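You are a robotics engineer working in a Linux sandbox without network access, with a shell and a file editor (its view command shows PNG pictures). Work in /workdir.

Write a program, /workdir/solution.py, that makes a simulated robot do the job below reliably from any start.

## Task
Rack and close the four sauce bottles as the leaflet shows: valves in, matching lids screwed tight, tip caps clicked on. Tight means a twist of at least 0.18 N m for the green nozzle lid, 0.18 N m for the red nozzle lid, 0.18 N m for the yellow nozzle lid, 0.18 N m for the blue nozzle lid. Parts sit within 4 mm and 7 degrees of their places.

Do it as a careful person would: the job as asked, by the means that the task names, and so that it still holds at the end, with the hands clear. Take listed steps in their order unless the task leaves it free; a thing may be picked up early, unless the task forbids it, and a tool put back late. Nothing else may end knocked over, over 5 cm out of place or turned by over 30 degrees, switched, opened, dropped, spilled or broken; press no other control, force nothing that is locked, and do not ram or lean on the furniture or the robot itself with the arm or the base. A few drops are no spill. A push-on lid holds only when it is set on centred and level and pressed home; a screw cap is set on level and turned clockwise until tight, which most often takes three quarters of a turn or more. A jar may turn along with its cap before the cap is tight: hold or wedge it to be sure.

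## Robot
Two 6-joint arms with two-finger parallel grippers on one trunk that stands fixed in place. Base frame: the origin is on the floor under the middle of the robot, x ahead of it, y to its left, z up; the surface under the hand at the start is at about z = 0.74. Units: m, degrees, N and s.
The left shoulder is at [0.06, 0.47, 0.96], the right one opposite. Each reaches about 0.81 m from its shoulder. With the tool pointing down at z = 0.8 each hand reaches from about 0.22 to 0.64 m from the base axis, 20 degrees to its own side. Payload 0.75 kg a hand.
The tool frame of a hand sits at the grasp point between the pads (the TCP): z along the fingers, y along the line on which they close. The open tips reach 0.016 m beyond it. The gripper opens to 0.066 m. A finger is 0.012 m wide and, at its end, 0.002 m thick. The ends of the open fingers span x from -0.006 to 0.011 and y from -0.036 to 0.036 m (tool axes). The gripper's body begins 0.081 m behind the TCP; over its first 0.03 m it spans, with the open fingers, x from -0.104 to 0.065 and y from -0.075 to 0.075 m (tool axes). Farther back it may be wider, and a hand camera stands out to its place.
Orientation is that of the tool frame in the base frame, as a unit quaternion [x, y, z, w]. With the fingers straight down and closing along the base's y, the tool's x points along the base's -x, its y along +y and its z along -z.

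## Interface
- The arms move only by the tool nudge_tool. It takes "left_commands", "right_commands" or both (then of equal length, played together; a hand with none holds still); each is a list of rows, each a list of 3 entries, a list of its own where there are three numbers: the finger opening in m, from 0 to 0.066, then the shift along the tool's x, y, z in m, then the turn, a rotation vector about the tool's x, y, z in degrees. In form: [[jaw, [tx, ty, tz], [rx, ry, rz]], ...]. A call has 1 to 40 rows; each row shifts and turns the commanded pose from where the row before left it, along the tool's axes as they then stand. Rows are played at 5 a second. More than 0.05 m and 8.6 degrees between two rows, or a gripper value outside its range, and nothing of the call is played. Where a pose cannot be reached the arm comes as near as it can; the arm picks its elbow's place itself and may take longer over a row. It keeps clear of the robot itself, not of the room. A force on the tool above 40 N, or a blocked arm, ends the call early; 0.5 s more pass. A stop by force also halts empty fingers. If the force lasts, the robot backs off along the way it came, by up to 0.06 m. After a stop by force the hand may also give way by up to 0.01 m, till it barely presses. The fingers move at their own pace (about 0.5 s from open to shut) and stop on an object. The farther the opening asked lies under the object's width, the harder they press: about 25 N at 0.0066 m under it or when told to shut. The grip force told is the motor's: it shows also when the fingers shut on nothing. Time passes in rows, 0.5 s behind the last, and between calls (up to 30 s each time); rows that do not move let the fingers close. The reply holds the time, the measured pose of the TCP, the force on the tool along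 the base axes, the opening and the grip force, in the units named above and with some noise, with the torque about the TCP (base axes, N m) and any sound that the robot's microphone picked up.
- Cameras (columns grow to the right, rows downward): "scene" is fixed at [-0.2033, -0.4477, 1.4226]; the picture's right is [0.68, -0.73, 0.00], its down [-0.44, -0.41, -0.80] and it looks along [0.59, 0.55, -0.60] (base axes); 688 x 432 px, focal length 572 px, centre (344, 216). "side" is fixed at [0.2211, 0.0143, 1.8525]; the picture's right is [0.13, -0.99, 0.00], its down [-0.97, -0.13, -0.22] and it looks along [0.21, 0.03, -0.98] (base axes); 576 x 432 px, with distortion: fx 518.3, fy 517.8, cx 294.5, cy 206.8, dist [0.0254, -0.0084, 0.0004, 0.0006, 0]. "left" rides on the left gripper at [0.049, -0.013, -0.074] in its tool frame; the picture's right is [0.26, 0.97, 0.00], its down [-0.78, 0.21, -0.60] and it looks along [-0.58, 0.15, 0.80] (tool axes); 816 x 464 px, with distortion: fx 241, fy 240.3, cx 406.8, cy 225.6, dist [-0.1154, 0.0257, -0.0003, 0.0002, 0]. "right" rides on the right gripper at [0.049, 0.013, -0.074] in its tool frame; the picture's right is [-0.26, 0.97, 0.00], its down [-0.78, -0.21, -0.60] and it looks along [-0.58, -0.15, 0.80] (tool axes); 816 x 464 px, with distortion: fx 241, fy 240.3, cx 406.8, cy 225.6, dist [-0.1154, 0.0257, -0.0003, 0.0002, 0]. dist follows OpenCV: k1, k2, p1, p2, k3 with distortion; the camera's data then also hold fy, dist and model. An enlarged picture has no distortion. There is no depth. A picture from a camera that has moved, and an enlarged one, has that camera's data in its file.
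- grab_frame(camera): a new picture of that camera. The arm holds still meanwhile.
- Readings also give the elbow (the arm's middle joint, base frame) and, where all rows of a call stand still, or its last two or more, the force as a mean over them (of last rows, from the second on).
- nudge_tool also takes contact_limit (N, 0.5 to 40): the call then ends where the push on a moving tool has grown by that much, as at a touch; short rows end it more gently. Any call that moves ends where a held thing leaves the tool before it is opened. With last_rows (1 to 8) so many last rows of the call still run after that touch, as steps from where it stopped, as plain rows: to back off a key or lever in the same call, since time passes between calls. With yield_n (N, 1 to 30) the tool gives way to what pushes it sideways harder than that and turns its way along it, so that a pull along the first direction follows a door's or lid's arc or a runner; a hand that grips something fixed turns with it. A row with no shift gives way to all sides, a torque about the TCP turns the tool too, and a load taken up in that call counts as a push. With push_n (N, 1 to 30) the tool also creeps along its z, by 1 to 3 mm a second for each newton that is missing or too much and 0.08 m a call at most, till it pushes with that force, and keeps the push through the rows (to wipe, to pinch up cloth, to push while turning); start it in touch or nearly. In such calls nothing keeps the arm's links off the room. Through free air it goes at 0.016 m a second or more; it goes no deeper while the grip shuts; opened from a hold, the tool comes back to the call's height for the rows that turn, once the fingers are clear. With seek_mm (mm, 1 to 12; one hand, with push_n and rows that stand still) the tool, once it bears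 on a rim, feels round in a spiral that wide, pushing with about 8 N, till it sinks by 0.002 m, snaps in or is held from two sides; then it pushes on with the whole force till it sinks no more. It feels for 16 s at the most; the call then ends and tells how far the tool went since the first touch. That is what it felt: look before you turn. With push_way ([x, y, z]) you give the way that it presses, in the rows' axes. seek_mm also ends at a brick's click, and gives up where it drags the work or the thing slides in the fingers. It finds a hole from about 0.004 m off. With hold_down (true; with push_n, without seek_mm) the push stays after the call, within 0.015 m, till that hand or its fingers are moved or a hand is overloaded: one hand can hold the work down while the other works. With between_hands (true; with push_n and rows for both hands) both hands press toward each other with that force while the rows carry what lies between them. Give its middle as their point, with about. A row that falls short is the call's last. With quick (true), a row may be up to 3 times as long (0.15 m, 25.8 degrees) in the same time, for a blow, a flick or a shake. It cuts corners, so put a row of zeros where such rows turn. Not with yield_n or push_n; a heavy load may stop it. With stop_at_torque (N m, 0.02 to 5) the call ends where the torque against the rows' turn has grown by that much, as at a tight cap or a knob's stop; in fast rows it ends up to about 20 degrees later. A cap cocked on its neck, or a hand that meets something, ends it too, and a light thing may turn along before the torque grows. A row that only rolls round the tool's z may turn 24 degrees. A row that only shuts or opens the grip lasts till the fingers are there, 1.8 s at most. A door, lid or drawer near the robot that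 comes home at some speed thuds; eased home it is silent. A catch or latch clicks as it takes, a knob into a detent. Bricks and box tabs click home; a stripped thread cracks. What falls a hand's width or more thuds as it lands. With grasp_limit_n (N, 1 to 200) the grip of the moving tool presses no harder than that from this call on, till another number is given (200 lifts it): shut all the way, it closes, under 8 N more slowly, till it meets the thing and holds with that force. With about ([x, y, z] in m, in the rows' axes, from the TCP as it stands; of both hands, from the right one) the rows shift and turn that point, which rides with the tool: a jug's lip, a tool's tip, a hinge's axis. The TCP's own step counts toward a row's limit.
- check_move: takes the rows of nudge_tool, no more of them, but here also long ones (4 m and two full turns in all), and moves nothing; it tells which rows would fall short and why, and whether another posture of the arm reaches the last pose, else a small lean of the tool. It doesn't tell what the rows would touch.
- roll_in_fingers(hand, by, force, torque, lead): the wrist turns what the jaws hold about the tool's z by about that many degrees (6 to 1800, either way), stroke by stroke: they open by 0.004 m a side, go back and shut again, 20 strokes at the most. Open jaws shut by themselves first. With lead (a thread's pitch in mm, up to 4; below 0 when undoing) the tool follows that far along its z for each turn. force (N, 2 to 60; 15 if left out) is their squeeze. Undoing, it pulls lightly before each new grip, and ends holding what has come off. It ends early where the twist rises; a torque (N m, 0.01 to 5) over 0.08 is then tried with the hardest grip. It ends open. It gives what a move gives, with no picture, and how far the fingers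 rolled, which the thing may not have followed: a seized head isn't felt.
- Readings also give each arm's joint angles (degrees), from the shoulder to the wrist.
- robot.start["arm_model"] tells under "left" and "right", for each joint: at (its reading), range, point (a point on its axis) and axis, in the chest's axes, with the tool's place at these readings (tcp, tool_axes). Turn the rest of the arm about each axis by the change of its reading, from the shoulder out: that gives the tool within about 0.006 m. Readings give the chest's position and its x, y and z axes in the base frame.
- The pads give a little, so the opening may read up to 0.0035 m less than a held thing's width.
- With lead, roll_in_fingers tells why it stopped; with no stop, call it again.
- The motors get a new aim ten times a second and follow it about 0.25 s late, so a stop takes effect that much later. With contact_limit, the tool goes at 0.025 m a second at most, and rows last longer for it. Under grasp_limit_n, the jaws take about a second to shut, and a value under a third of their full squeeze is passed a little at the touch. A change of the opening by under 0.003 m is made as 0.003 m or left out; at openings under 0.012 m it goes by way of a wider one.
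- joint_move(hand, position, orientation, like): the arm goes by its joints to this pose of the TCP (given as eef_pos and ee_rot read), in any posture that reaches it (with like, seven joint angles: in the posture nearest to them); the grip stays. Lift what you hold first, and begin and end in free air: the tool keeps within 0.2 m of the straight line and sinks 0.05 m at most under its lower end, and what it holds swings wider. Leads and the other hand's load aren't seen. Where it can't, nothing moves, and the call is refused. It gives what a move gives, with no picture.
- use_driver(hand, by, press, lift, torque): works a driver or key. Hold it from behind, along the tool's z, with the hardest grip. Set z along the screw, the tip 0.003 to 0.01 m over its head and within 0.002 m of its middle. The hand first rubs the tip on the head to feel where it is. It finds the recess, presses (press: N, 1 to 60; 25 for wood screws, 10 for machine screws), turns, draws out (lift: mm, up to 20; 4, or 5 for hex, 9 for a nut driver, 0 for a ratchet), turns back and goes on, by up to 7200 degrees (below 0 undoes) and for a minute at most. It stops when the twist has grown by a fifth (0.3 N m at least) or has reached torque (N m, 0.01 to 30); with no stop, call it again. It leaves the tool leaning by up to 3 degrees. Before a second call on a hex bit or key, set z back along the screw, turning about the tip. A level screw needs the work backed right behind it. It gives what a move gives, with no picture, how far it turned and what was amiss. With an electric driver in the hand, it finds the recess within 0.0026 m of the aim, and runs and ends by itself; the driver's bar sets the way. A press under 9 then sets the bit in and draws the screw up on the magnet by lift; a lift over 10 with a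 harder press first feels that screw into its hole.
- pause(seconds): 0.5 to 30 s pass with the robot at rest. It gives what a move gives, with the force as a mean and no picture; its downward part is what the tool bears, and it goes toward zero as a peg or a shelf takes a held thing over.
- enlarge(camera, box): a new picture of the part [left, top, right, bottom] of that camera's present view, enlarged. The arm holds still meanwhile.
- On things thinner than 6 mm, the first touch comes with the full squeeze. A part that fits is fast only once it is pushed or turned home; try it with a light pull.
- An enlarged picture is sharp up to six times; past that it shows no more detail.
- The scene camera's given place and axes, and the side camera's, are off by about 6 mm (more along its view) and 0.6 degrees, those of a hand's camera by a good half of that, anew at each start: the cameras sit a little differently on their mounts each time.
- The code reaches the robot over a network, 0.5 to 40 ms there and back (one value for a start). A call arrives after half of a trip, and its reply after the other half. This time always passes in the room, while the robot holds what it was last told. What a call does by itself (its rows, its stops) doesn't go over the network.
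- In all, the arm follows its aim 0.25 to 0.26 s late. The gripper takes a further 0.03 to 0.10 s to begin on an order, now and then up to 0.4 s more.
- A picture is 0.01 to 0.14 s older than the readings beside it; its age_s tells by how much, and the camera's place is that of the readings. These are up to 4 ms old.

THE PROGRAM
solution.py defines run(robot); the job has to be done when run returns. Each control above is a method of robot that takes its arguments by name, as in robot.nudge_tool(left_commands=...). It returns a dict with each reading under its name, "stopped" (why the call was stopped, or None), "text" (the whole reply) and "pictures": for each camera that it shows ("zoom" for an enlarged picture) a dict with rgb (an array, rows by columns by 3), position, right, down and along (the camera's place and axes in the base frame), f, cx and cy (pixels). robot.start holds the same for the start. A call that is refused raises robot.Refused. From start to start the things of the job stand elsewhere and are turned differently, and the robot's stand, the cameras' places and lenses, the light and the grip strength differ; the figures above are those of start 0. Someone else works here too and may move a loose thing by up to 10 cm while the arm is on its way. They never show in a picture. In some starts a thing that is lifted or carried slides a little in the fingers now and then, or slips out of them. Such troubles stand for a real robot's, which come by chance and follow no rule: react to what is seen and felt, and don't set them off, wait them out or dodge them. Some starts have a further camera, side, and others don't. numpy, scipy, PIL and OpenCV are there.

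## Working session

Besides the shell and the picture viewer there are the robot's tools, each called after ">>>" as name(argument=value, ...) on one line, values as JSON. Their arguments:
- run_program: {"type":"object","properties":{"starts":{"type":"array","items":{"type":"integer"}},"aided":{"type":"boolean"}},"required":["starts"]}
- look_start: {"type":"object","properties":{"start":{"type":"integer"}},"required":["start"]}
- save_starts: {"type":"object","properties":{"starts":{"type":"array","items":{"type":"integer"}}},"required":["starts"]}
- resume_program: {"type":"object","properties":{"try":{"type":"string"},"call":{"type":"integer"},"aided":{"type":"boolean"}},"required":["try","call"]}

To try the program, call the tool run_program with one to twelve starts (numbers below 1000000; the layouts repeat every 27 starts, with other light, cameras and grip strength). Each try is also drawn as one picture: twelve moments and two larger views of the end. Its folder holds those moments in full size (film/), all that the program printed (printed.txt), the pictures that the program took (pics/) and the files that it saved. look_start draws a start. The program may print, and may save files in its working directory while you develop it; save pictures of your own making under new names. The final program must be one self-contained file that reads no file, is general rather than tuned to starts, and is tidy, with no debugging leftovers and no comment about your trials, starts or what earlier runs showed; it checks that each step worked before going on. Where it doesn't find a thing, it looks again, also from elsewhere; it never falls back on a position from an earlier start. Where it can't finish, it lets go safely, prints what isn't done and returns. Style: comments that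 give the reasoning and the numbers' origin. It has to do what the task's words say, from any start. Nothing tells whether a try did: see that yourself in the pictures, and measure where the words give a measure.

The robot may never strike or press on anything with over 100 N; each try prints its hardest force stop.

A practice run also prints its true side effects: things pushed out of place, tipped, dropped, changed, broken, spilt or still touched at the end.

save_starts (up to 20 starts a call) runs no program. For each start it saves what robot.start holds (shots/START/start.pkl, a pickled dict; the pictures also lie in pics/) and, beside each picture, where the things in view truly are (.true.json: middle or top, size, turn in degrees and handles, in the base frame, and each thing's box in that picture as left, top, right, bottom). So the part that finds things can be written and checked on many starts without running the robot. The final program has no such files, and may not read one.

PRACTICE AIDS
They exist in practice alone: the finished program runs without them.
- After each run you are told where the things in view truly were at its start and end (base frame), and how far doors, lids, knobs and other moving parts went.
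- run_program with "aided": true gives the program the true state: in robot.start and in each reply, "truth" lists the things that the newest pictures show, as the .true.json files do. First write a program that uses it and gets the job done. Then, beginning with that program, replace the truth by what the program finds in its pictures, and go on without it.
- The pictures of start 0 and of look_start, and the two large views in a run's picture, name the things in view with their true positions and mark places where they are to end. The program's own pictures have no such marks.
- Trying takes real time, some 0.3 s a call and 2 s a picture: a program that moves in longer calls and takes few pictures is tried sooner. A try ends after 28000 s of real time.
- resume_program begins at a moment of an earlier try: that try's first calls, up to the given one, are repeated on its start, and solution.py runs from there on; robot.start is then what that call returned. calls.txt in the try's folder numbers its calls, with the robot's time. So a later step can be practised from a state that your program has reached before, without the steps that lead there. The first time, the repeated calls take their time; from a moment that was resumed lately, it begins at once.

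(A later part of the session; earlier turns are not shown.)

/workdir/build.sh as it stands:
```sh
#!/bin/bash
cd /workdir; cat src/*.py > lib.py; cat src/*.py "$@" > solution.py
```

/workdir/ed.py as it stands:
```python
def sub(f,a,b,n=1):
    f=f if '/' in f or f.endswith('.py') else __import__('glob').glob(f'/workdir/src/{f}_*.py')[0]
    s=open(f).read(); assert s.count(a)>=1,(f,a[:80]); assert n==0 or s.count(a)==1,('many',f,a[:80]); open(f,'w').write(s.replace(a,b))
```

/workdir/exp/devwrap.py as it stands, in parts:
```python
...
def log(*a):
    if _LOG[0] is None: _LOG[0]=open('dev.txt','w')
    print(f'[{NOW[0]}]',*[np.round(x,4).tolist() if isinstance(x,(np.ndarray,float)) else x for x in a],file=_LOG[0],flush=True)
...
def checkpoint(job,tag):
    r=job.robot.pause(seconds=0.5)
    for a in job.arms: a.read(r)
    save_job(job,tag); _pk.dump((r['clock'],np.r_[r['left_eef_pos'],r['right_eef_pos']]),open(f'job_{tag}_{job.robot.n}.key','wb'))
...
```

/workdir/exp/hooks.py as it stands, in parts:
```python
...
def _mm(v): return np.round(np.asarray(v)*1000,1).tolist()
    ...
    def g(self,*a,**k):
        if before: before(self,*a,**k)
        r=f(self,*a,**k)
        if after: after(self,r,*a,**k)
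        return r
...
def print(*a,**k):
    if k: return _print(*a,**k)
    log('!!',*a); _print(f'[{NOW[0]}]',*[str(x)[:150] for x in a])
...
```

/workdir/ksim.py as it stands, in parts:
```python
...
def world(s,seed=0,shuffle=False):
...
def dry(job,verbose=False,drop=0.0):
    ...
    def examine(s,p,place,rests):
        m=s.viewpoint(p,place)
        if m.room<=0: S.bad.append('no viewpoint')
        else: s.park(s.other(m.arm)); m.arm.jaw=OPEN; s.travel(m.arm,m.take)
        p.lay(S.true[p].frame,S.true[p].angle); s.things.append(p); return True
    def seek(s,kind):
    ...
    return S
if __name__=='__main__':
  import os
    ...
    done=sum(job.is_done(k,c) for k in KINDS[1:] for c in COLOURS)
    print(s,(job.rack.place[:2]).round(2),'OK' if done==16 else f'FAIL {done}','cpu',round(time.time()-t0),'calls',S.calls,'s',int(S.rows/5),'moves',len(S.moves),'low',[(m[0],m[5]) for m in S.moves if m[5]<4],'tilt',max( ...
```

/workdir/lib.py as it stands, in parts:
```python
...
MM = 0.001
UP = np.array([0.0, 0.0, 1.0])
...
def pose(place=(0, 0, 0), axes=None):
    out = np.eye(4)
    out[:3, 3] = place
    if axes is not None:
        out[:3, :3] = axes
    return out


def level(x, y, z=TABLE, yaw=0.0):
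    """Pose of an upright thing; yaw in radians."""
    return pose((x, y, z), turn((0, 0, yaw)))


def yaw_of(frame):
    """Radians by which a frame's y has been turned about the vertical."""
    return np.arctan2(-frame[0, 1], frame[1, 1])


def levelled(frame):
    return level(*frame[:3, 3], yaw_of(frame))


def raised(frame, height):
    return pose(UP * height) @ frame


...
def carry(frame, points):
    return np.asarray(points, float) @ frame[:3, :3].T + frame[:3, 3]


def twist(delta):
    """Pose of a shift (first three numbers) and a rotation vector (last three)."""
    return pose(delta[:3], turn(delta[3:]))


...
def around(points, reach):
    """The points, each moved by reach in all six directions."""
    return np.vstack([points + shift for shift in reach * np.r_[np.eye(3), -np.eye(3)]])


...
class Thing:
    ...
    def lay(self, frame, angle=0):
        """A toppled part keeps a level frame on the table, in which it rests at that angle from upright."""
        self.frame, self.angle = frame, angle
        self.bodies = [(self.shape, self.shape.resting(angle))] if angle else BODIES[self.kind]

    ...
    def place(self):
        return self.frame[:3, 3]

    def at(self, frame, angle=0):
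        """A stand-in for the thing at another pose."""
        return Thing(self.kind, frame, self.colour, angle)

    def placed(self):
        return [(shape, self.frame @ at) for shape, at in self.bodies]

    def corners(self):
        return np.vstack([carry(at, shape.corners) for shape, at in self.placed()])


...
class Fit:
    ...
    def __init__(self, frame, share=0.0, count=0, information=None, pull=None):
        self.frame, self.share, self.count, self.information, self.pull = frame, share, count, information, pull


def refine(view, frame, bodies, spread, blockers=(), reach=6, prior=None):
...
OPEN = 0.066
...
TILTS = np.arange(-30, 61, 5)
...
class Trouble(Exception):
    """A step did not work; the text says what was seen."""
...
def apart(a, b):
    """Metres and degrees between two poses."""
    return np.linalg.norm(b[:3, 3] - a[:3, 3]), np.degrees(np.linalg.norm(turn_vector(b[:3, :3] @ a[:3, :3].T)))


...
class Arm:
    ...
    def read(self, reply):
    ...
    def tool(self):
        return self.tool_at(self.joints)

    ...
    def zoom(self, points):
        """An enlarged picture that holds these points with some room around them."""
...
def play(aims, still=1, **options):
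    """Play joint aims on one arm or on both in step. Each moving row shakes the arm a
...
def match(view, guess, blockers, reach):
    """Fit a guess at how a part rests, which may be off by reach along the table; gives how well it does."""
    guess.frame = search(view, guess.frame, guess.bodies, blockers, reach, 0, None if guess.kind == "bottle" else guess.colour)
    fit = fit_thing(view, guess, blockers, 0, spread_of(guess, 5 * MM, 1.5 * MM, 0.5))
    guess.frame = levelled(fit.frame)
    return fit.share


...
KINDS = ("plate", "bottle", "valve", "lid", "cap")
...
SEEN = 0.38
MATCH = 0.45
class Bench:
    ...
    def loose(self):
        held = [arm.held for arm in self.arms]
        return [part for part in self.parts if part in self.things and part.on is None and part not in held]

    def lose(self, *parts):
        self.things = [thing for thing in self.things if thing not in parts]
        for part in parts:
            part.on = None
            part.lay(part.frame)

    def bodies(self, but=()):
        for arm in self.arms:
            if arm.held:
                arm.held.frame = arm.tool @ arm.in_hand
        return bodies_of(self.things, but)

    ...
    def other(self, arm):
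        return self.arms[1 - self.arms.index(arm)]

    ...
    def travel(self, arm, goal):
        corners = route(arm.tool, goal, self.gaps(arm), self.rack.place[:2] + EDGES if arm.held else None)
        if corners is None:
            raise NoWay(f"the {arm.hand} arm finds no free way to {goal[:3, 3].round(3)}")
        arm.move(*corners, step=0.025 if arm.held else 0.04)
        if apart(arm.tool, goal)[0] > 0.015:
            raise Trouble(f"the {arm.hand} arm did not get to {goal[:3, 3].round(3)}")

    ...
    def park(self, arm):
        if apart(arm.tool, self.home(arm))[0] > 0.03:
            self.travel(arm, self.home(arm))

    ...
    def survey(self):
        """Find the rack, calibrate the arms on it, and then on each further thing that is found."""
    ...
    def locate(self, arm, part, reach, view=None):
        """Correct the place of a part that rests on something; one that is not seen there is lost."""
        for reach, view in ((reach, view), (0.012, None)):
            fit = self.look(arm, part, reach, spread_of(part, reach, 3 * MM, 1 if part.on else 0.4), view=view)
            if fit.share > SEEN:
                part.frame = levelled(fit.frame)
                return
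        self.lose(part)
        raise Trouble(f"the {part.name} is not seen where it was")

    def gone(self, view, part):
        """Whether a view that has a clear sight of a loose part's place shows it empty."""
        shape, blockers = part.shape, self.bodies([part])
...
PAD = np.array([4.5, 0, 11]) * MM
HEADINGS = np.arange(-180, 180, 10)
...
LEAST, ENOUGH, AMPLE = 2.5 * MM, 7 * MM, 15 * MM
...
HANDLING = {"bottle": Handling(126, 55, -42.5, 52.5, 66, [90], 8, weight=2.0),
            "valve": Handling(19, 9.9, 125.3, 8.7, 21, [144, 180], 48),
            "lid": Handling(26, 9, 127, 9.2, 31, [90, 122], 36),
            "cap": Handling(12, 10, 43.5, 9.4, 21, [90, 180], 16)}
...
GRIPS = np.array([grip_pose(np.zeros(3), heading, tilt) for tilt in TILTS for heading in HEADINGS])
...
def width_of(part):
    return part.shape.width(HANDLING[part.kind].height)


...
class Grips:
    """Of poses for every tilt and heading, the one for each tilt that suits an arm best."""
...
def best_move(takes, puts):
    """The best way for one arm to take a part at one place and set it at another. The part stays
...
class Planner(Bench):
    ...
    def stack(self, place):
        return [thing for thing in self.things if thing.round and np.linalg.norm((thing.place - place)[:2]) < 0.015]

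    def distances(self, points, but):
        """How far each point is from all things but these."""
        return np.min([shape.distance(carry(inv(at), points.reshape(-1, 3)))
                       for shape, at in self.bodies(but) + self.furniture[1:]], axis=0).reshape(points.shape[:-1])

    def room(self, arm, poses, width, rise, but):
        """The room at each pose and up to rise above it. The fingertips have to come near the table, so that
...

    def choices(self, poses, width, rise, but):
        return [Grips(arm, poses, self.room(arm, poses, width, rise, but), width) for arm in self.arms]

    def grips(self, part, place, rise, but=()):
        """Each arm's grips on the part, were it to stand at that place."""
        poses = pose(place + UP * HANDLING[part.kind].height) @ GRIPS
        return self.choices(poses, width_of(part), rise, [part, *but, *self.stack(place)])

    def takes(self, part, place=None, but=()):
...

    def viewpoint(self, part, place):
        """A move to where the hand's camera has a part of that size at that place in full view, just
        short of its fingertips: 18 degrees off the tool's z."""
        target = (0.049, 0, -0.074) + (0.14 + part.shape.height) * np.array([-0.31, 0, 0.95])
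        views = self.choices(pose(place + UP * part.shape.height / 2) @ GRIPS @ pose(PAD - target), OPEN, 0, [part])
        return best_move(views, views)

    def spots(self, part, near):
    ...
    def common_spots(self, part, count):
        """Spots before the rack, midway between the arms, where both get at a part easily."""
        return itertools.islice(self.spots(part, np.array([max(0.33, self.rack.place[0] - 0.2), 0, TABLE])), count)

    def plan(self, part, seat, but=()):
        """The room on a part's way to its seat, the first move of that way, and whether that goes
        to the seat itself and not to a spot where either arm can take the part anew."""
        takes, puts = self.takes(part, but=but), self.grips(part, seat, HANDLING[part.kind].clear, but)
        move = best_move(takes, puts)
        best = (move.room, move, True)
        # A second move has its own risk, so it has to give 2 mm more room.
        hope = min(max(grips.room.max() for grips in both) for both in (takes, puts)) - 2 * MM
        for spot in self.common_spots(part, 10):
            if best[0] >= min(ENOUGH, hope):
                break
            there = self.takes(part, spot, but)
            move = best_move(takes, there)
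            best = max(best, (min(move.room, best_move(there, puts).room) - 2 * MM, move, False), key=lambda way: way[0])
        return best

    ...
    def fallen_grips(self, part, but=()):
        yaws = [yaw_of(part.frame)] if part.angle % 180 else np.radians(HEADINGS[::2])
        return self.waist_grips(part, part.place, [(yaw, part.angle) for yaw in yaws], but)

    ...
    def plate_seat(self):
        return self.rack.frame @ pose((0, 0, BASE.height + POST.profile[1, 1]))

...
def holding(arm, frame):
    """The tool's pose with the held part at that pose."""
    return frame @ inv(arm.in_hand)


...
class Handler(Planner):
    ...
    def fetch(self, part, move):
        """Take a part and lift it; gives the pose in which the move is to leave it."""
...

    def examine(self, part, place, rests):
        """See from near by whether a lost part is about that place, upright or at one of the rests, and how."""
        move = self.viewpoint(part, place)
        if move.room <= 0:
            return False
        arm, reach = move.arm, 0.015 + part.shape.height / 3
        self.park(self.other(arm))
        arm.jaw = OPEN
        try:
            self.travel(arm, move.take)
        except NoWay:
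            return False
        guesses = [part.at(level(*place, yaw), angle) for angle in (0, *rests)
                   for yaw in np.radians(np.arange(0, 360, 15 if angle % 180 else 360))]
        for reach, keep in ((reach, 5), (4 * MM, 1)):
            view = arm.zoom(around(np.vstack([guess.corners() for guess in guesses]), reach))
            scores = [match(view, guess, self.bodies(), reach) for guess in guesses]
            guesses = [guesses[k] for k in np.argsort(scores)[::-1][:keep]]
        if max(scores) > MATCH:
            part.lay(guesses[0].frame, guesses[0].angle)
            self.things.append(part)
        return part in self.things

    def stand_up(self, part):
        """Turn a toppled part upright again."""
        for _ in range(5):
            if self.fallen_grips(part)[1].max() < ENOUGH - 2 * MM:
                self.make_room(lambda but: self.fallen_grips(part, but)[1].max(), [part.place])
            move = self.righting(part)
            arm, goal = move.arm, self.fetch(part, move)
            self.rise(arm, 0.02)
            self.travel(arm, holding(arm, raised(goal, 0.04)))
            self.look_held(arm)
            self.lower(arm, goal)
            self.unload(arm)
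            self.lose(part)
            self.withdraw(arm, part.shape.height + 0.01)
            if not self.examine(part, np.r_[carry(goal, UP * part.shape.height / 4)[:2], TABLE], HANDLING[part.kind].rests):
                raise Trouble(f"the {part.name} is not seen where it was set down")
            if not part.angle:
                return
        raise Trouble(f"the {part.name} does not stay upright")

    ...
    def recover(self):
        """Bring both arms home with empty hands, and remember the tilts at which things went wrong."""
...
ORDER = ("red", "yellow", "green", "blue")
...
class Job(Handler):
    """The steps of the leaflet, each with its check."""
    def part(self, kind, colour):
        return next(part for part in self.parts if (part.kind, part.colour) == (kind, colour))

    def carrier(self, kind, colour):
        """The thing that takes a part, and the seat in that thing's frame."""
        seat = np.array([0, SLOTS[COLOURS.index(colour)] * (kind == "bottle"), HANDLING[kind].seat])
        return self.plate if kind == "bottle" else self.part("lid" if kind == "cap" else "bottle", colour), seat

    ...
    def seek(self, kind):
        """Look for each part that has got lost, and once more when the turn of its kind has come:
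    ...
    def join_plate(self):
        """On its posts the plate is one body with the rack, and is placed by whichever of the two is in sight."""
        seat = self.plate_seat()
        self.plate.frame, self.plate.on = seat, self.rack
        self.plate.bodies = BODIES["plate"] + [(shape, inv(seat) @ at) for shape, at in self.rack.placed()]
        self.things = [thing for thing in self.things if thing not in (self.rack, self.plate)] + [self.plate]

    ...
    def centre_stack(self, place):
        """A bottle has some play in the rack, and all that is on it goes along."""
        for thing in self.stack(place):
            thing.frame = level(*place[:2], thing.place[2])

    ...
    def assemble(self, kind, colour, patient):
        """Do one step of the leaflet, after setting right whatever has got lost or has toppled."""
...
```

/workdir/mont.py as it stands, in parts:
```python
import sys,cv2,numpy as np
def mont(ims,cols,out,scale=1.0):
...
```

View /workdir/v/a.png

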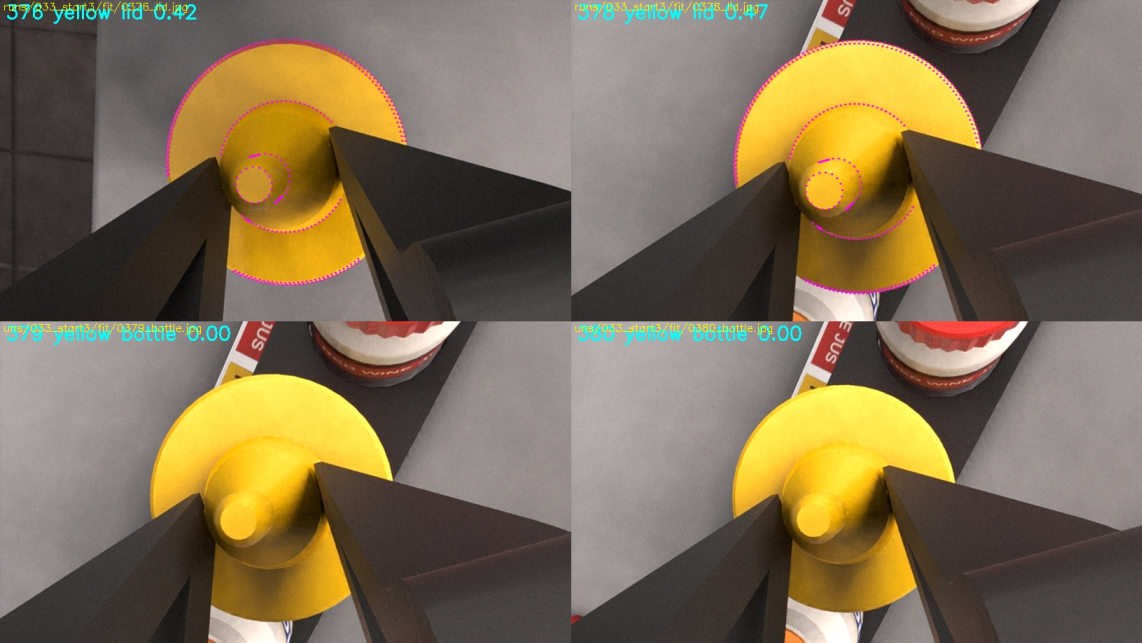

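```bash
cd /workdir; ls runs/032_start9; for r in 032_start9 032_start7 032_start12; do grep -il "side effect" runs/$r/* 2>/dev/null; done; grep -n -B12 -A12 "^\[198\] !!" runs/033_start17/dev.txt | cut -c1-200;  grep -n -B16 -A14 "^\[268\] !!" runs/033_start17/dev.txt | cut -c1-170
```

```text
calls.pkl
calls.txt
dev.txt
film
film.png
fit
job_bottleblue_149.key
job_bottleblue_149.pkl
job_bottleblue_210.key
job_bottleblue_210.pkl
job_bottleblue_262.key
job_bottleblue_262.pkl
job_bottleblue_351.key
job_bottleblue_351.pkl
job_bottleblue_431.key
job_bottleblue_431.pkl
job_bottleblue_510.key
job_bottleblue_510.pkl
job_bottlegreen_126.key
job_bottlegreen_126.pkl
job_bottlered_73.key
job_bottlered_73.pkl
job_bottleyellow_184.key
job_bottleyellow_184.pkl
job_bottleyellow_238.key
job_bottleyellow_238.pkl
job_bottleyellow_97.key
job_bottleyellow_97.pkl
job_capred_1501.key
job_capred_1501.pkl
job_lidgreen_1030.key
job_lidgreen_1030.pkl
job_lidgreen_1156.key
job_lidgreen_1156.pkl
job_lidgreen_1262.key
job_lidgreen_1262.pkl
job_lidgreen_1368.key
job_lidgreen_1368.pkl
job_lidgreen_1474.key
job_lidgreen_1474.pkl
job_lidgreen_836.key
job_lidgreen_836.pkl
job_lidred_1058.key
job_lidred_1058.pkl
job_lidred_664.key
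job_lidred_664.pkl
job_lidred_918.key
job_lidred_918.pkl
job_lidyellow_1183.key
job_lidyellow_1183.pkl
job_lidyellow_1289.key
job_lidyellow_1289.pkl
job_lidyellow_1395.key
job_lidyellow_1395.pkl
job_lidyellow_754.key
job_lidyellow_754.pkl
job_lidyellow_939.key
job_lidyellow_939.pkl
job_platered_44.key
job_platered_44.pkl
job_valvegreen_636.key
job_valvegreen_636.pkl
job_valvered_589.key
job_valvered_589.pkl
job_valveyellow_614.key
job_valveyellow_614.pkl
pics
printed.txt
solution.py
111-[172]   look l yellow bottle held 0.66 518 [-4.7, -0.4, 0.1, -0.2, 2.2, 0.0]
112-[174]   look l yellow bottle held 0.7 566 [-0.1, 0.3, 0.0, 0.1, 0.0, 0.0]
113-[175]   look l plate  0.73 92 [1.6, -4.1, -5.2, -0.7, -0.6, 0.7]
114-[181]   settle 5 [1.7, -3.0, 3.8]
115-[184]   look l yellow bottle held 0.64 518 [-0.4, -0.0, 0.0, -0.0, 0.2, 0.0]
116-[185]   look l plate  0.73 68 [4.1, -5.3, -6.6, -0.6, 0.0, -0.3]
117-[191]   settle 5 [-0.5, 0.4, 1.3]
118-[192]   lower from [0.0, 0.0, 48.0]
119-[193]   lowered [2.5, -2.5, 7.2] [-7.0, 9.0, 7.8]
120-[194]   look l yellow bottle held 0.62 499 [-6.9, -0.8, 0.1, -0.4, 3.1, 0.0]
121-[196]   look l yellow bottle held 0.65 521 [-0.7, 0.4, 0.1, 0.2, 0.3, -0.0]
122-[197]   look l plate  0.69 104 [-0.2, -2.4, -4.4, -0.6, -0.9, 0.9]
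123:[198] !! a move was stopped: stopped in row 3 (left hand): the force on the tool passed its limit at 40 N (the readings are from after the stop); the commanded pose is now the measured one
124-[198] RECOVER
125-[201]   lower from [0.0, 0.0, 72.8]
126-[210] checkpoint bottleyellow
127-[210] ===== bottle yellow cpu 32 real 324
128-[210] SEEK bottle [('yellow bottle', 0)]
129-[226]   cand yellow bottle [(0.73, 0.56)]
130-[226] detect [('yellow bottle', [629.0, 266.9])]
131-[226] FETCH yellow bottle [629.0, 266.9, 740.0] angle 0 left tilt 45 45 h 30 -60 room 8.8 to [556.3, -54.1, 875.0]
132-[228]   look l yellow bottle  0.6 262 [-0.7, 2.8, -0.7, 0.4, -0.4, 0.0]
133-[228]   stands yellow bottle [627.0, 269.0, 739.3]
134-[230]   look l yellow bottle  0.61 513 [0.6, 0.1, -0.2, 0.4, -0.6, -0.0]
135-[230]   stands yellow bottle [627.5, 269.4, 739.2]
141-[245]   settle 5 [0.2, -2.6, 7.3]
142-[248]   look l yellow bottle held 0.72 585 [-0.4, -0.5, 0.0, -0.3, 0.2, -0.0]
143-[249]   look l plate  0.73 90 [-0.4, -3.9, -4.7, -0.4, -1.1, 0.9]
144-[255]   settle 5 [-0.1, -0.1, 2.5]
145-[256]   lower from [0.0, 0.0, 43.0]
146-[257]   lowered [1.6, -2.2, 4.8] [3.3, -2.4, 5.8]
147-[258]   look l yellow bottle held 0.66 530 [-1.0, -0.3, 0.0, -0.1, 0.4, 0.0]
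148-[260]   look l yellow bottle held 0.7 572 [0.3, 0.0, 0.0, -0.0, -0.2, -0.0]
149-[261]   look l plate  0.74 120 [1.2, -2.7, -4.3, -0.5, -0.8, 0.3]
150-[262]   settle 0 [-0.1, 0.2, -1.0]
151-[263]   lower from [0.0, 0.0, 40.6]
152-[264]   lowered [1.0, -2.0, 4.1] [-3.5, 3.4, 5.2]
153-[265]   look l yellow bottle held 0.63 504 [-1.0, -0.2, -0.0, -0.1, 0.4, 0.0]
154-[265]   inserted [-0.3, -0.1, 4.2] lean 0.5
155-[268]   look l yellow bottle  0.64 564 [-0.7, 0.4, 0.2, -0.3, -0.1, -0.0]
156-[268]   stands yellow bottle [557.2, -56.0, 749.4]
157:[268] !! the yellow bottle is seen [-0.0003  0.0007  0.0044] m off its seat
158-[268] RECOVER
159-[277] checkpoint bottleyellow
160-[277] ===== bottle yellow cpu 37 real 404
161-[277] FETCH yellow bottle [557.2, -56.0, 749.4] angle 0 right tilt 25 25 h 40 40 room 15.0 to [556.3, -54.1, 875.0]
162-[279]   gone? yellow bottle False (np.float64(0.65), 299)
163-[279]   look r yellow bottle  0.65 299 [-1.2, 1.1, 1.0, 0.0, -0.1, 0.0]
164-[279]   stands yellow bottle [555.6, -56.0, 750.4]
165-[281]   look r yellow bottle  0.7 526 [0.5, -0.1, -0.2, -0.0, -0.3, -0.0]
166-[281]   stands yellow bottle [556.1, -55.8, 750.2]
167-[286]   settle 5 [1.0, 0.7, 0.9]
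168-[287]   grasped w 41.5 sq 33.4 pad-part [1.1, 0.8, 127.1]
169-[289]   look r yellow bottle held 0.69 625 [0.2, 0.0, 0.7, 0.2, -0.5, 0.0]
170-[291]   look r yellow bottle held 0.71 641 [-0.0, 0.0, -0.0, -0.0, -0.0, 0.0]
171-[292]   look r plate  0.82 475 [-0.3, -0.7, 0.1, 0.0, -0.6, -0.0]
```

```bash
cd /workdir; python3 mont.py v/a.png 2 0.75 runs/033_start17/fit/0175*.jpg runs/033_start17/fit/0185* runs/033_start17/fit/0249* runs/033_start17/fit/0292*; grep -h "look . plate" runs/033_start*/dev.txt | cut -c1-100 | awk 'NR%1==0' | head -60
```

```text
[60]   look l plate  0.94 572 [0.2, -0.0, 0.9, -0.4, -0.1, 0.1]
[61]   look r plate  0.96 579 [-1.4, -0.5, 0.4, 0.1, 0.1, 0.1]
[66]   look l plate held 0.91 380 [1.7, -0.6, 1.5, -0.7, -0.3, 0.1]
[68]   look r plate held 0.93 454 [1.5, 0.4, 1.0, 0.6, -0.1, 0.0]
[77]   look l plate  0.94 518 [1.3, 0.8, 0.9, -0.6, -0.0, 0.0]
[78]   look r plate  0.95 541 [0.8, 0.6, -0.0, 0.2, 0.2, -0.1]
[91]   look l plate  0.85 763 [0.8, 0.8, 0.3, -0.1, 0.6, -0.1]
[111]   look l plate  0.92 248 [0.1, 0.8, 0.2, -0.2, 0.4, 0.1]
[137]   look l plate  0.7 475 [0.1, 0.9, -0.2, -0.2, -0.1, -0.1]
[174]   look r plate  0.77 266 [0.5, 0.8, -0.6, -0.1, -0.3, -0.2]
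[184]   look r plate  0.78 266 [0.2, 1.0, -0.5, -0.1, -0.3, -0.2]
[79]   look l plate  0.9 526 [-0.1, -0.3, 1.5, -0.5, 0.5, 0.1]
[80]   look r plate  0.95 547 [0.4, 0.2, -0.2, -0.1, -0.2, 0.0]
[88]   look l plate held 0.75 349 [0.5, -0.3, 1.5, -0.8, 0.1, 0.1]
[90]   look r plate held 0.91 354 [0.3, 0.9, -0.7, 0.1, -0.2, 0.2]
[99]   look l plate  0.84 446 [1.5, -0.1, 2.0, -0.7, 0.7, 0.1]
[100]   look r plate  0.95 514 [1.2, 1.0, 0.6, 0.1, -0.2, 0.1]
[114]   look l plate  0.0 0 [6.7, 0.0, -1.0, 0.1, -0.2, 0.2]
[115]   look l plate  0.0 0 [3.7, 2.9, -4.3, 0.0, 0.0, 0.0]
[139]   look l plate  0.75 91 [0.3, -3.0, -5.4, -0.7, -0.7, 0.7]
[151]   look l plate  0.74 100 [1.1, -3.9, -5.6, -0.7, -0.4, 0.8]
[163]   look l plate  0.72 100 [1.3, -3.6, -4.0, -0.4, -0.9, 0.7]
[175]   look l plate  0.73 92 [1.6, -4.1, -5.2, -0.7, -0.6, 0.7]
[185]   look l plate  0.73 68 [4.1, -5.3, -6.6, -0.6, 0.0, -0.3]
[197]   look l plate  0.69 104 [-0.2, -2.4, -4.4, -0.6, -0.9, 0.9]
[239]   look l plate  0.72 88 [-0.2, -3.1, -5.6, -0.7, -0.9, 0.8]
[249]   look l plate  0.73 90 [-0.4, -3.9, -4.7, -0.4, -1.1, 0.9]
[261]   look l plate  0.74 120 [1.2, -2.7, -4.3, -0.5, -0.8, 0.3]
[292]   look r plate  0.82 475 [-0.3, -0.7, 0.1, 0.0, -0.6, -0.0]
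[317]   look l plate  0.65 360 [1.0, -0.6, -0.7, -0.0, -0.4, 0.1]
[356]   look r plate  0.65 511 [0.2, -0.9, 0.3, 0.4, -0.7, 0.1]
[73]   look l plate  0.86 505 [-0.8, 1.9, 0.6, -0.3, 0.2, 0.0]
[74]   look r plate  0.88 792 [-0.0, 0.1, -0.6, 0.0, 0.0, -0.0]
[85]   look l plate held 0.83 349 [-0.1, 0.8, 1.6, -0.7, -0.1, 0.3]
[87]   look r plate held 0.89 798 [-0.0, 1.4, -0.6, -0.2, 0.1, 0.3]
[96]   look l plate  0.88 543 [0.7, 1.2, 2.1, -0.4, 0.2, 0.0]
[97]   look r plate  0.86 755 [0.7, 0.5, -0.7, -0.1, 0.1, 0.0]
[109]   look l plate  0.76 683 [0.9, 0.4, 1.2, -0.2, 0.4, -0.1]
[134]   look l plate  0.81 206 [0.9, -0.2, 1.9, 0.3, 0.2, -0.0]
[155]   look l plate  0.64 579 [1.0, -0.2, 0.8, -0.2, 0.7, -0.1]
[180]   look r plate  0.59 129 [1.1, 0.0, -0.1, -0.2, 0.9, -0.1]
```

View /workdir/v/a.png

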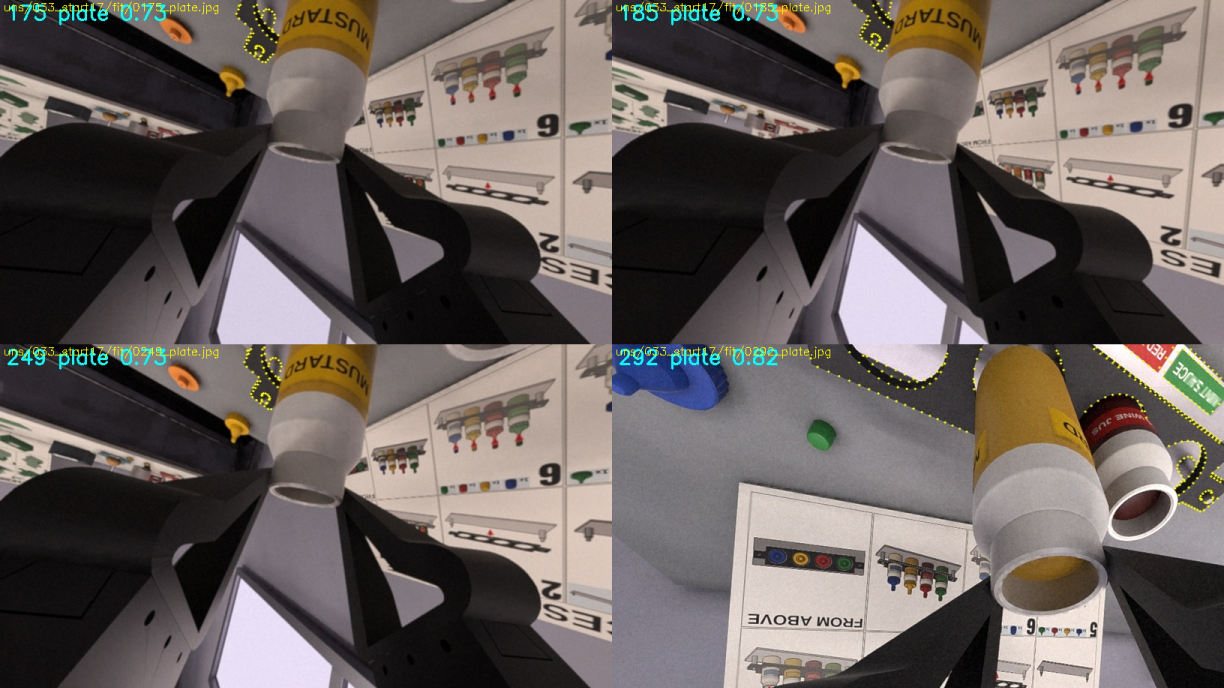

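```bash
cd /workdir; export OMP_NUM_THREADS=1
python3 - <<'E'
from ed import sub
sub('h','''        takes, puts = self.takes(part, but=but), self.grips(part, seat, HANDLING[part.kind].clear, but)
''','''        # The camera has to see the seat. With the hand tilted backward the held part hides it;
        # past 30 degrees the hole under a bottle gets out of the picture, which counts as lost room.
        blind = np.where(TILTS < 0, 1, (part.kind == "bottle") * (TILTS - 30).clip(0) * 0.4 * MM)
        takes, puts = self.takes(part, but=but), self.grips(part, seat, HANDLING[part.kind].clear, but, blind)
''')
sub('h','''    def choices(self, poses, width, rise, but):
        return [Grips(arm, poses, self.room(arm, poses, width, rise, but), width) for arm in self.arms]

    def grips(self, part, place, rise, but=()):
        """Each arm's grips on the part, were it to stand at that place."""
        poses = pose(place + UP * HANDLING[part.kind].height) @ GRIPS
        return self.choices(poses, width_of(part), rise, [part, *but, *self.stack(place)])
''','''    def choices(self, poses, width, rise, but, most=AMPLE):
        return [Grips(arm, poses, np.minimum(self.room(arm, poses, width, rise, but), most), width) for arm in self.arms]

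    def grips(self, part, place, rise, but=(), most=AMPLE):
        """Each arm's grips on the part, were it to stand at that place; most is what each may count as room."""
        poses = pose(place + UP * HANDLING[part.kind].height) @ GRIPS
        return self.choices(poses, width_of(part), rise, [part, *but, *self.stack(place)], most)
''')
sub('h','''        # The camera has to see the seat. With the hand tilted backward the held part hides it;
        # past 30 degrees the hole under a bottle gets out of the picture, which counts as lost room.
        blind = np.where(TILTS < 0, 1, (part.kind == "bottle") * (TILTS - 30).clip(0) * 0.4 * MM)
        takes, puts = self.takes(part, but=but), self.grips(part, seat, HANDLING[part.kind].clear, but, blind)
''','''        # The camera should see the seat. With the hand tilted backward the held part hides it,
        # and past 30 degrees the hole under a bottle gets out of the picture.
        sight = np.interp(TILTS, (-5, 0, 30, 45), (-1, AMPLE, AMPLE, 4 * MM if part.kind == "bottle" else AMPLE))
        takes = self.takes(part, but=but)
        puts = self.grips(part, seat, HANDLING[part.kind].clear, but, np.repeat(sight, len(HEADINGS)))
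''')
sub('h','''    def viewpoint(self, part, place):
        """A move to where the hand's camera has a part of that size at that place in full view, just
        short of its fingertips: 18 degrees off the tool's z."""
        target = (0.049, 0, -0.074) + (0.14 + part.shape.height) * np.array([-0.31, 0, 0.95])
        views = self.choices(pose(place + UP * part.shape.height / 2) @ GRIPS @ pose(PAD - target), OPEN, 0, [part])
        return best_move(views, views)
''','''    def viewpoints(self, part, place):
        """Yield moves to where a hand's camera has a part of that size at that place in full view, just short
        of the fingertips: 18 degrees off the tool's z. Their lines of sight are 25 degrees apart."""
        sight = np.array([-0.31, 0, 0.95])
        target = (0.049, 0, -0.074) + (0.14 + part.shape.height) * sight
        poses = pose(place + UP * part.shape.height / 2) @ GRIPS @ pose(PAD - target)
        fresh = np.ones(len(poses), bool)
        while (move := best_move(*[self.choices(poses, OPEN, 0, [part], np.where(fresh, AMPLE, -1))] * 2)).room > 0:
            yield move
            fresh &= (poses[:, :3, :3] @ sight) @ (move.take[:3, :3] @ sight) < np.cos(np.radians(25))
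''')
sub('g','''            if fit.share > SEEN:
                part.frame = levelled(fit.frame)
                return
        self.lose(part)
        raise Trouble(f"the {part.name} is not seen where it was")
''','''            if fit.share > SEEN:
                part.frame = levelled(fit.frame)
                return
        # Where something stands before the camera, the picture tells nothing either way.
        if not fit.hidden:
            self.lose(part)
            raise Trouble(f"the {part.name} is not seen where it was")
''')
sub('c','''        self.frame, self.share, self.count, self.information, self.pull = frame, share, count, information, pull
''','''        self.frame, self.share, self.count, self.information, self.pull = frame, share, count, information, pull
        self.hidden = information is None
''')
sub('i','''            if fit.share > SEEN:
                if carrier.round:
                    self.centre_stack(carry(fit.frame, mouth))
                return carry(fit.frame, mouth) - UP * entry
        if carrier.round:
            raise Trouble(f"the {carrier.name} is not seen where it was")
        # The bottles may hide all of the rack, which stands where the arms were calibrated on it.
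''','''            # A far end of the plate alone, with few edge points, would tell too little about the hole.
            if fit.share > SEEN and (carrier.round or fit.count > 160):
                if carrier.round:
                    self.centre_stack(carry(fit.frame, mouth))
                return carry(fit.frame, mouth) - UP * entry
        if carrier.round and not fit.hidden:
            raise Trouble(f"the {carrier.name} is not seen where it was")
        # What is out of sight is taken to stand where it was last seen.
''')
s=open('src/i_job.py').read()
a=s.index("    def examine(self"); b=s.index("    def stand_up(self")
s=s[:a]+'''    def examine(self, part, place, rests):
        """See from near by whether a lost part is about that place, upright or at one of the rests, and how.
        It takes two sides: from one alone, a cap that stands has the outline of one that lies."""
        guesses = [part.at(level(*place, yaw), angle) for angle in (0, *rests)
                   for yaw in np.radians(np.arange(0, 360, 15 if angle % 180 else 360))]
        scores, reach = collections.defaultdict(list), 0.015 + part.shape.height / 3
        for move in itertools.islice(self.viewpoints(part, place), 4):
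            arm = move.arm
            self.park(self.other(arm))
            arm.jaw = OPEN
            with contextlib.suppress(NoWay):
                self.travel(arm, move.take)
                if not scores:
                    view = arm.zoom(around(np.vstack([guess.corners() for guess in guesses]), reach))
                    guesses.sort(key=lambda guess: -match(view, guess, self.bodies(), reach))
                    guesses = [guess for angle in (0, *rests) for guess in [g for g in guesses if g.angle == angle][:4]]
                view = arm.zoom(around(np.vstack([guess.corners() for guess in guesses]), 4 * MM))
                for guess in guesses:
                    scores[guess].append(match(view, guess, self.bodies(), 3 * MM))
                best = max(guesses, key=lambda guess: np.mean(scores[guess]))
                if np.mean(scores[best]) < MATCH:
                    return False
                if len(scores[best]) == 2:
                    break
        if scores:
            part.lay(best.frame, best.angle)
            self.things.append(part)
        return part in self.things

'''+s[b:]
open('src/i_job.py','w').write(s)
sub('ksim.py','''        m=s.viewpoint(p,place)
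        if m.room<=0: S.bad.append('no viewpoint')
        else: s.park(s.other(m.arm)); m.arm.jaw=OPEN; s.travel(m.arm,m.take)
''','''        n=0
        for m in itertools.islice(s.viewpoints(p,place),4):
            s.park(s.other(m.arm)); m.arm.jaw=OPEN
            with contextlib.suppress(NoWay): s.travel(m.arm,m.take); n+=1
            if n==2: break
        if n<2: S.bad.append(f'{n} viewpoints')
''')
sub('ksim.py',"'tilt',max(m[2] for m in S.moves or [(0,0,0)])","'tilt',[m[3] for m in S.moves if 'bottle' in m[0]][-6:]")
E
./build.sh; cat > t64.py <<'E'
# righting success over random drops
from ksim import *
import lib
from ksim import world
def staged(s,kind,seed):
    job=world(s,seed); rng=job.rng
    seat=job.plate_seat(); job.join_plate()
    for k in KINDS[1:KINDS.index(kind)+1]:
        n=4 if k!=kind else rng.integers(4)
        for c in ORDER[:n]:
            p=next(p for p in job.loose() if p.kind==k and p.colour in (c,'orange')); car,st=job.carrier(k,c)
            p.frame=level(*carry(car.frame,st)-UP*0.0065*(k=='lid')); p.on=car
    c=ORDER[n]; p=next(p for p in job.loose() if p.kind==kind and p.colour in (c,'orange')); car,st=job.carrier(kind,c)
    a,b=p.place,carry(car.frame,st); c=a+(b-a)*rng.uniform(0.1,0.9)
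    for k in range(500):
        t=p.at(level(*(c[:2]+rng.normal(0,0.03+k*2e-4,2)),yaw=rng.uniform(0,6.3)),rng.choice(HANDLING[p.kind].rests))
        if t.place[0]>job.rack.place[0]-0.26 and t.place[1]>job.rack.place[1]-0.36 and job.distances(carry(t.placed()[0][1],p.shape.skin),[p]).min()>0.001 and job.distances(t.place[None]+UP*0.005,[p]).min()>0.006: break
    p.lay(t.frame,t.angle); return job,p
if __name__=='__main__':
  for seed in range(int(sys.argv[1]),int(sys.argv[2])):
    s=seed%27; kind=KINDS[1+seed%4]; job,p=staged(s,kind,seed); info=(seed,p.name,int(p.angle),(p.place[:2]*1000).round().tolist(),'rel',((p.place-job.rack.place)[:2]*1000).round().tolist(),'yaw',round(np.degrees(yaw_of(p.frame))),'room',round(job.fallen_grips(p)[1].max()*1000,1),round(job.fallen_grips(p,job.loose())[1].max()*1000,1))
    job.work=lambda: job.stand_up(p); t0=time.time()
    S=dry(job)
    print('OK  ' if not p.angle and p in job.things else 'FAIL',*info,len(S.moves),[m[5] for m in S.moves],round(time.time()-t0),[b.strip().split('\n')[-1][-60:] for b in S.bad],flush=True)
E
(python3 t64.py 0 50 > /tmp/a.txt & python3 t64.py 50 100 > /tmp/b.txt; wait); cat /tmp/a.txt /tmp/b.txt | grep -c OK;  cat /tmp/a.txt /tmp/b.txt | grep "FAIL\|view" | cut -c1-220
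```

```text
76
FAIL 2 yellow lid 90 [564.0, -67.0] rel [54.0, -106.0] yaw -138 room -16.0 -16.0 0 [] 3 ['lib.Trouble: no hand can stand the yellow lid up']
FAIL 5 valve 144 [528.0, 59.0] rel [72.0, -29.0] yaw -90 room -14.1 -14.1 0 [] 4 ['lib.Trouble: no hand can stand the valve up']
FAIL 7 red cap 180 [582.0, -32.0] rel [84.0, -66.0] yaw 140 room -10.0 -10.0 0 [] 3 ['lib.Trouble: no hand can stand the red cap up']
FAIL 10 yellow lid 122 [518.0, -315.0] rel [-37.0, -199.0] yaw 172 room -0.3 -0.3 0 [] 4 ['lib.Trouble: no hand can stand the yellow lid up']
FAIL 11 red cap 180 [627.0, 65.0] rel [72.0, 19.0] yaw -156 room -10.0 -10.0 0 [] 3 ['lib.Trouble: no hand can stand the red cap up']
FAIL 13 valve 180 [517.0, 33.0] rel [53.0, 12.0] yaw 58 room -10.4 -10.4 0 [] 3 ['lib.Trouble: no hand can stand the valve up']
FAIL 14 red lid 122 [658.0, -66.0] rel [92.0, -48.0] yaw 23 room -12.7 -12.7 0 [] 3 ['lib.Trouble: no hand can stand the red lid up']
FAIL 20 red bottle 90 [675.0, -51.0] rel [64.0, -45.0] yaw 94 room -41.8 -41.8 0 [] 2 ['lib.Trouble: no hand can stand the red bottle up']
FAIL 30 red lid 90 [512.0, -70.0] rel [53.0, -16.0] yaw 142 room -11.4 -11.4 0 [] 3 ['lib.Trouble: no hand can stand the red lid up']
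FAIL 32 yellow bottle 90 [527.0, 82.0] rel [71.0, -6.0] yaw 90 room -10.1 -10.1 0 [] 3 ['lib.Trouble: no hand can stand the yellow bottle up']
FAIL 41 valve 180 [651.0, -2.0] rel [85.0, 17.0] yaw 75 room -11.0 -11.0 0 [] 3 ['lib.Trouble: no hand can stand the valve up']
FAIL 42 green lid 122 [586.0, -120.0] rel [74.0, -7.0] yaw -61 room -16.7 -16.7 0 [] 3 ['lib.Trouble: no hand can stand the green lid up']
FAIL 44 yellow bottle 90 [676.0, 1.0] rel [113.0, 28.0] yaw 55 room -16.0 -16.0 0 [] 2 ['lib.Trouble: no hand can stand the yellow bottle up']
FAIL 47 green cap 180 [706.0, -97.0] rel [95.0, -91.0] yaw 97 room -10.5 -10.5 0 [] 3 ['lib.Trouble: no hand can stand the green cap up']
FAIL 58 yellow lid 122 [643.0, -92.0] rel [68.0, -134.0] yaw -110 room -11.9 -11.9 0 [] 3 ['lib.Trouble: no hand can stand the yellow lid up']
FAIL 60 green bottle 90 [485.0, 253.0] rel [21.0, 219.0] yaw -19 room -2.8 -2.8 0 [] 2 ['lib.Trouble: no hand can stand the green bottle up']
FAIL 67 yellow cap 90 [519.0, -7.0] rel [55.0, -27.0] yaw -84 room -11.1 -11.1 0 [] 3 ['lib.Trouble: no hand can stand the yellow cap up']
FAIL 70 red lid 122 [676.0, -202.0] rel [63.0, -187.0] yaw -128 room -5.5 -5.5 0 [] 2 ['lib.Trouble: no hand can stand the red lid up']
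FAIL 78 green lid 90 [437.0, -24.0] rel [-83.0, -60.0] yaw 55 room 6.9 6.9 2 [11.0, 14.5] 11 ['NoWay: the left arm finds no free way to [0.389 0.009 0.81 ]']
FAIL 79 green cap 180 [625.0, 39.0] rel [56.0, 54.0] yaw 160 room -10.0 -10.0 0 [] 3 ['lib.Trouble: no hand can stand the green cap up']
FAIL 81 valve 180 [644.0, 55.0] rel [81.0, 20.0] yaw -138 room -10.1 -10.1 0 [] 3 ['lib.Trouble: no hand can stand the valve up']
FAIL 88 yellow bottle 90 [587.0, 52.0] rel [89.0, 19.0] yaw -120 room -10.5 -10.5 0 [] 2 ['lib.Trouble: no hand can stand the yellow bottle up']
FAIL 90 blue lid 122 [473.0, -225.0] rel [12.0, -203.0] yaw -11 room -7.7 -7.7 0 [] 4 ['lib.Trouble: no hand can stand the blue lid up']
FAIL 97 valve 144 [607.0, 214.0] rel [-7.0, 229.0] yaw -127 room -6.1 -6.1 0 [] 2 ['lib.Trouble: no hand can stand the valve up']
```

```bash
cd /workdir; export OMP_NUM_THREADS=1
cat > exp/droptest.py <<'E'

# ---- dev: drop parts on purpose and recover
def _true_near(job,part):
    T=[t for t in job.robot.truth or [] if t['name'].split()[-1]==part.kind and (part.kind in('valve','bottle') or part.colour in t['name'])]
    return [(_mm(t['centre']),t.get('yaw')) for t in sorted(T,key=lambda t:np.linalg.norm(np.array(t['centre'])[:2]-part.place[:2]))[:1]]
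def _work(self):
    self.survey(); rng=np.random.default_rng(int(self.rack.place[0]*1e5)); self.sightings=[]
    self.assemble('plate','red',False)
    for n,kind in enumerate(DROPS):
        checkpoint(self,f'drop{n}')
        c=[p for p in self.loose() if p.kind==kind and not p.angle]
        spots=list(self.common_spots(c[0],14)); spot=spots[rng.integers(len(spots))]
        part,move=max(((p,best_move(self.takes(p),self.takes(p,spot))) for p in c),key=lambda e:min(e[1].room,ENOUGH)+rng.uniform(0,1e-3))
        arm=move.arm; log('######## DROP',n,part.name)
        try:
            goal=self.fetch(part,move); h=rng.uniform(0.03,0.08 if kind=='bottle' else 0.16)
            self.travel(arm,holding(arm,raised(goal,h)))
            arm.move(arm.tool@twist(np.r_[0,0,0,np.radians([rng.uniform(-20,20),rng.uniform(-25,10),0])]))
            arm.jaw=OPEN; play({arm:[]},still=4); arm.jaw=0.0; play({arm:[]},still=2); log('dropped from',h,_mm(spot))
        except Trouble as t: print(t)
        self.recover()
        for attempt in range(3):
            try:
                self.seek(kind)
                for p in self.loose():
                    if p.angle: log('TRUE',_true_near(self,p)); self.stand_up(p)
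                break
            except Trouble as t: print(t); self.recover()
        for a in self.arms: a.dislike[:]=0
        log('######## RESULT',part.name,part in self.things,part.angle,_mm(part.place),_true_near(self,part))
Job.work=_work
DROPS=['valve','cap','lid','bottle','valve','lid','cap']
E
./build.sh exp/devwrap.py exp/hooks.py exp/droptest.py; python3 -c "import solution"
```

```text
(no output)
```

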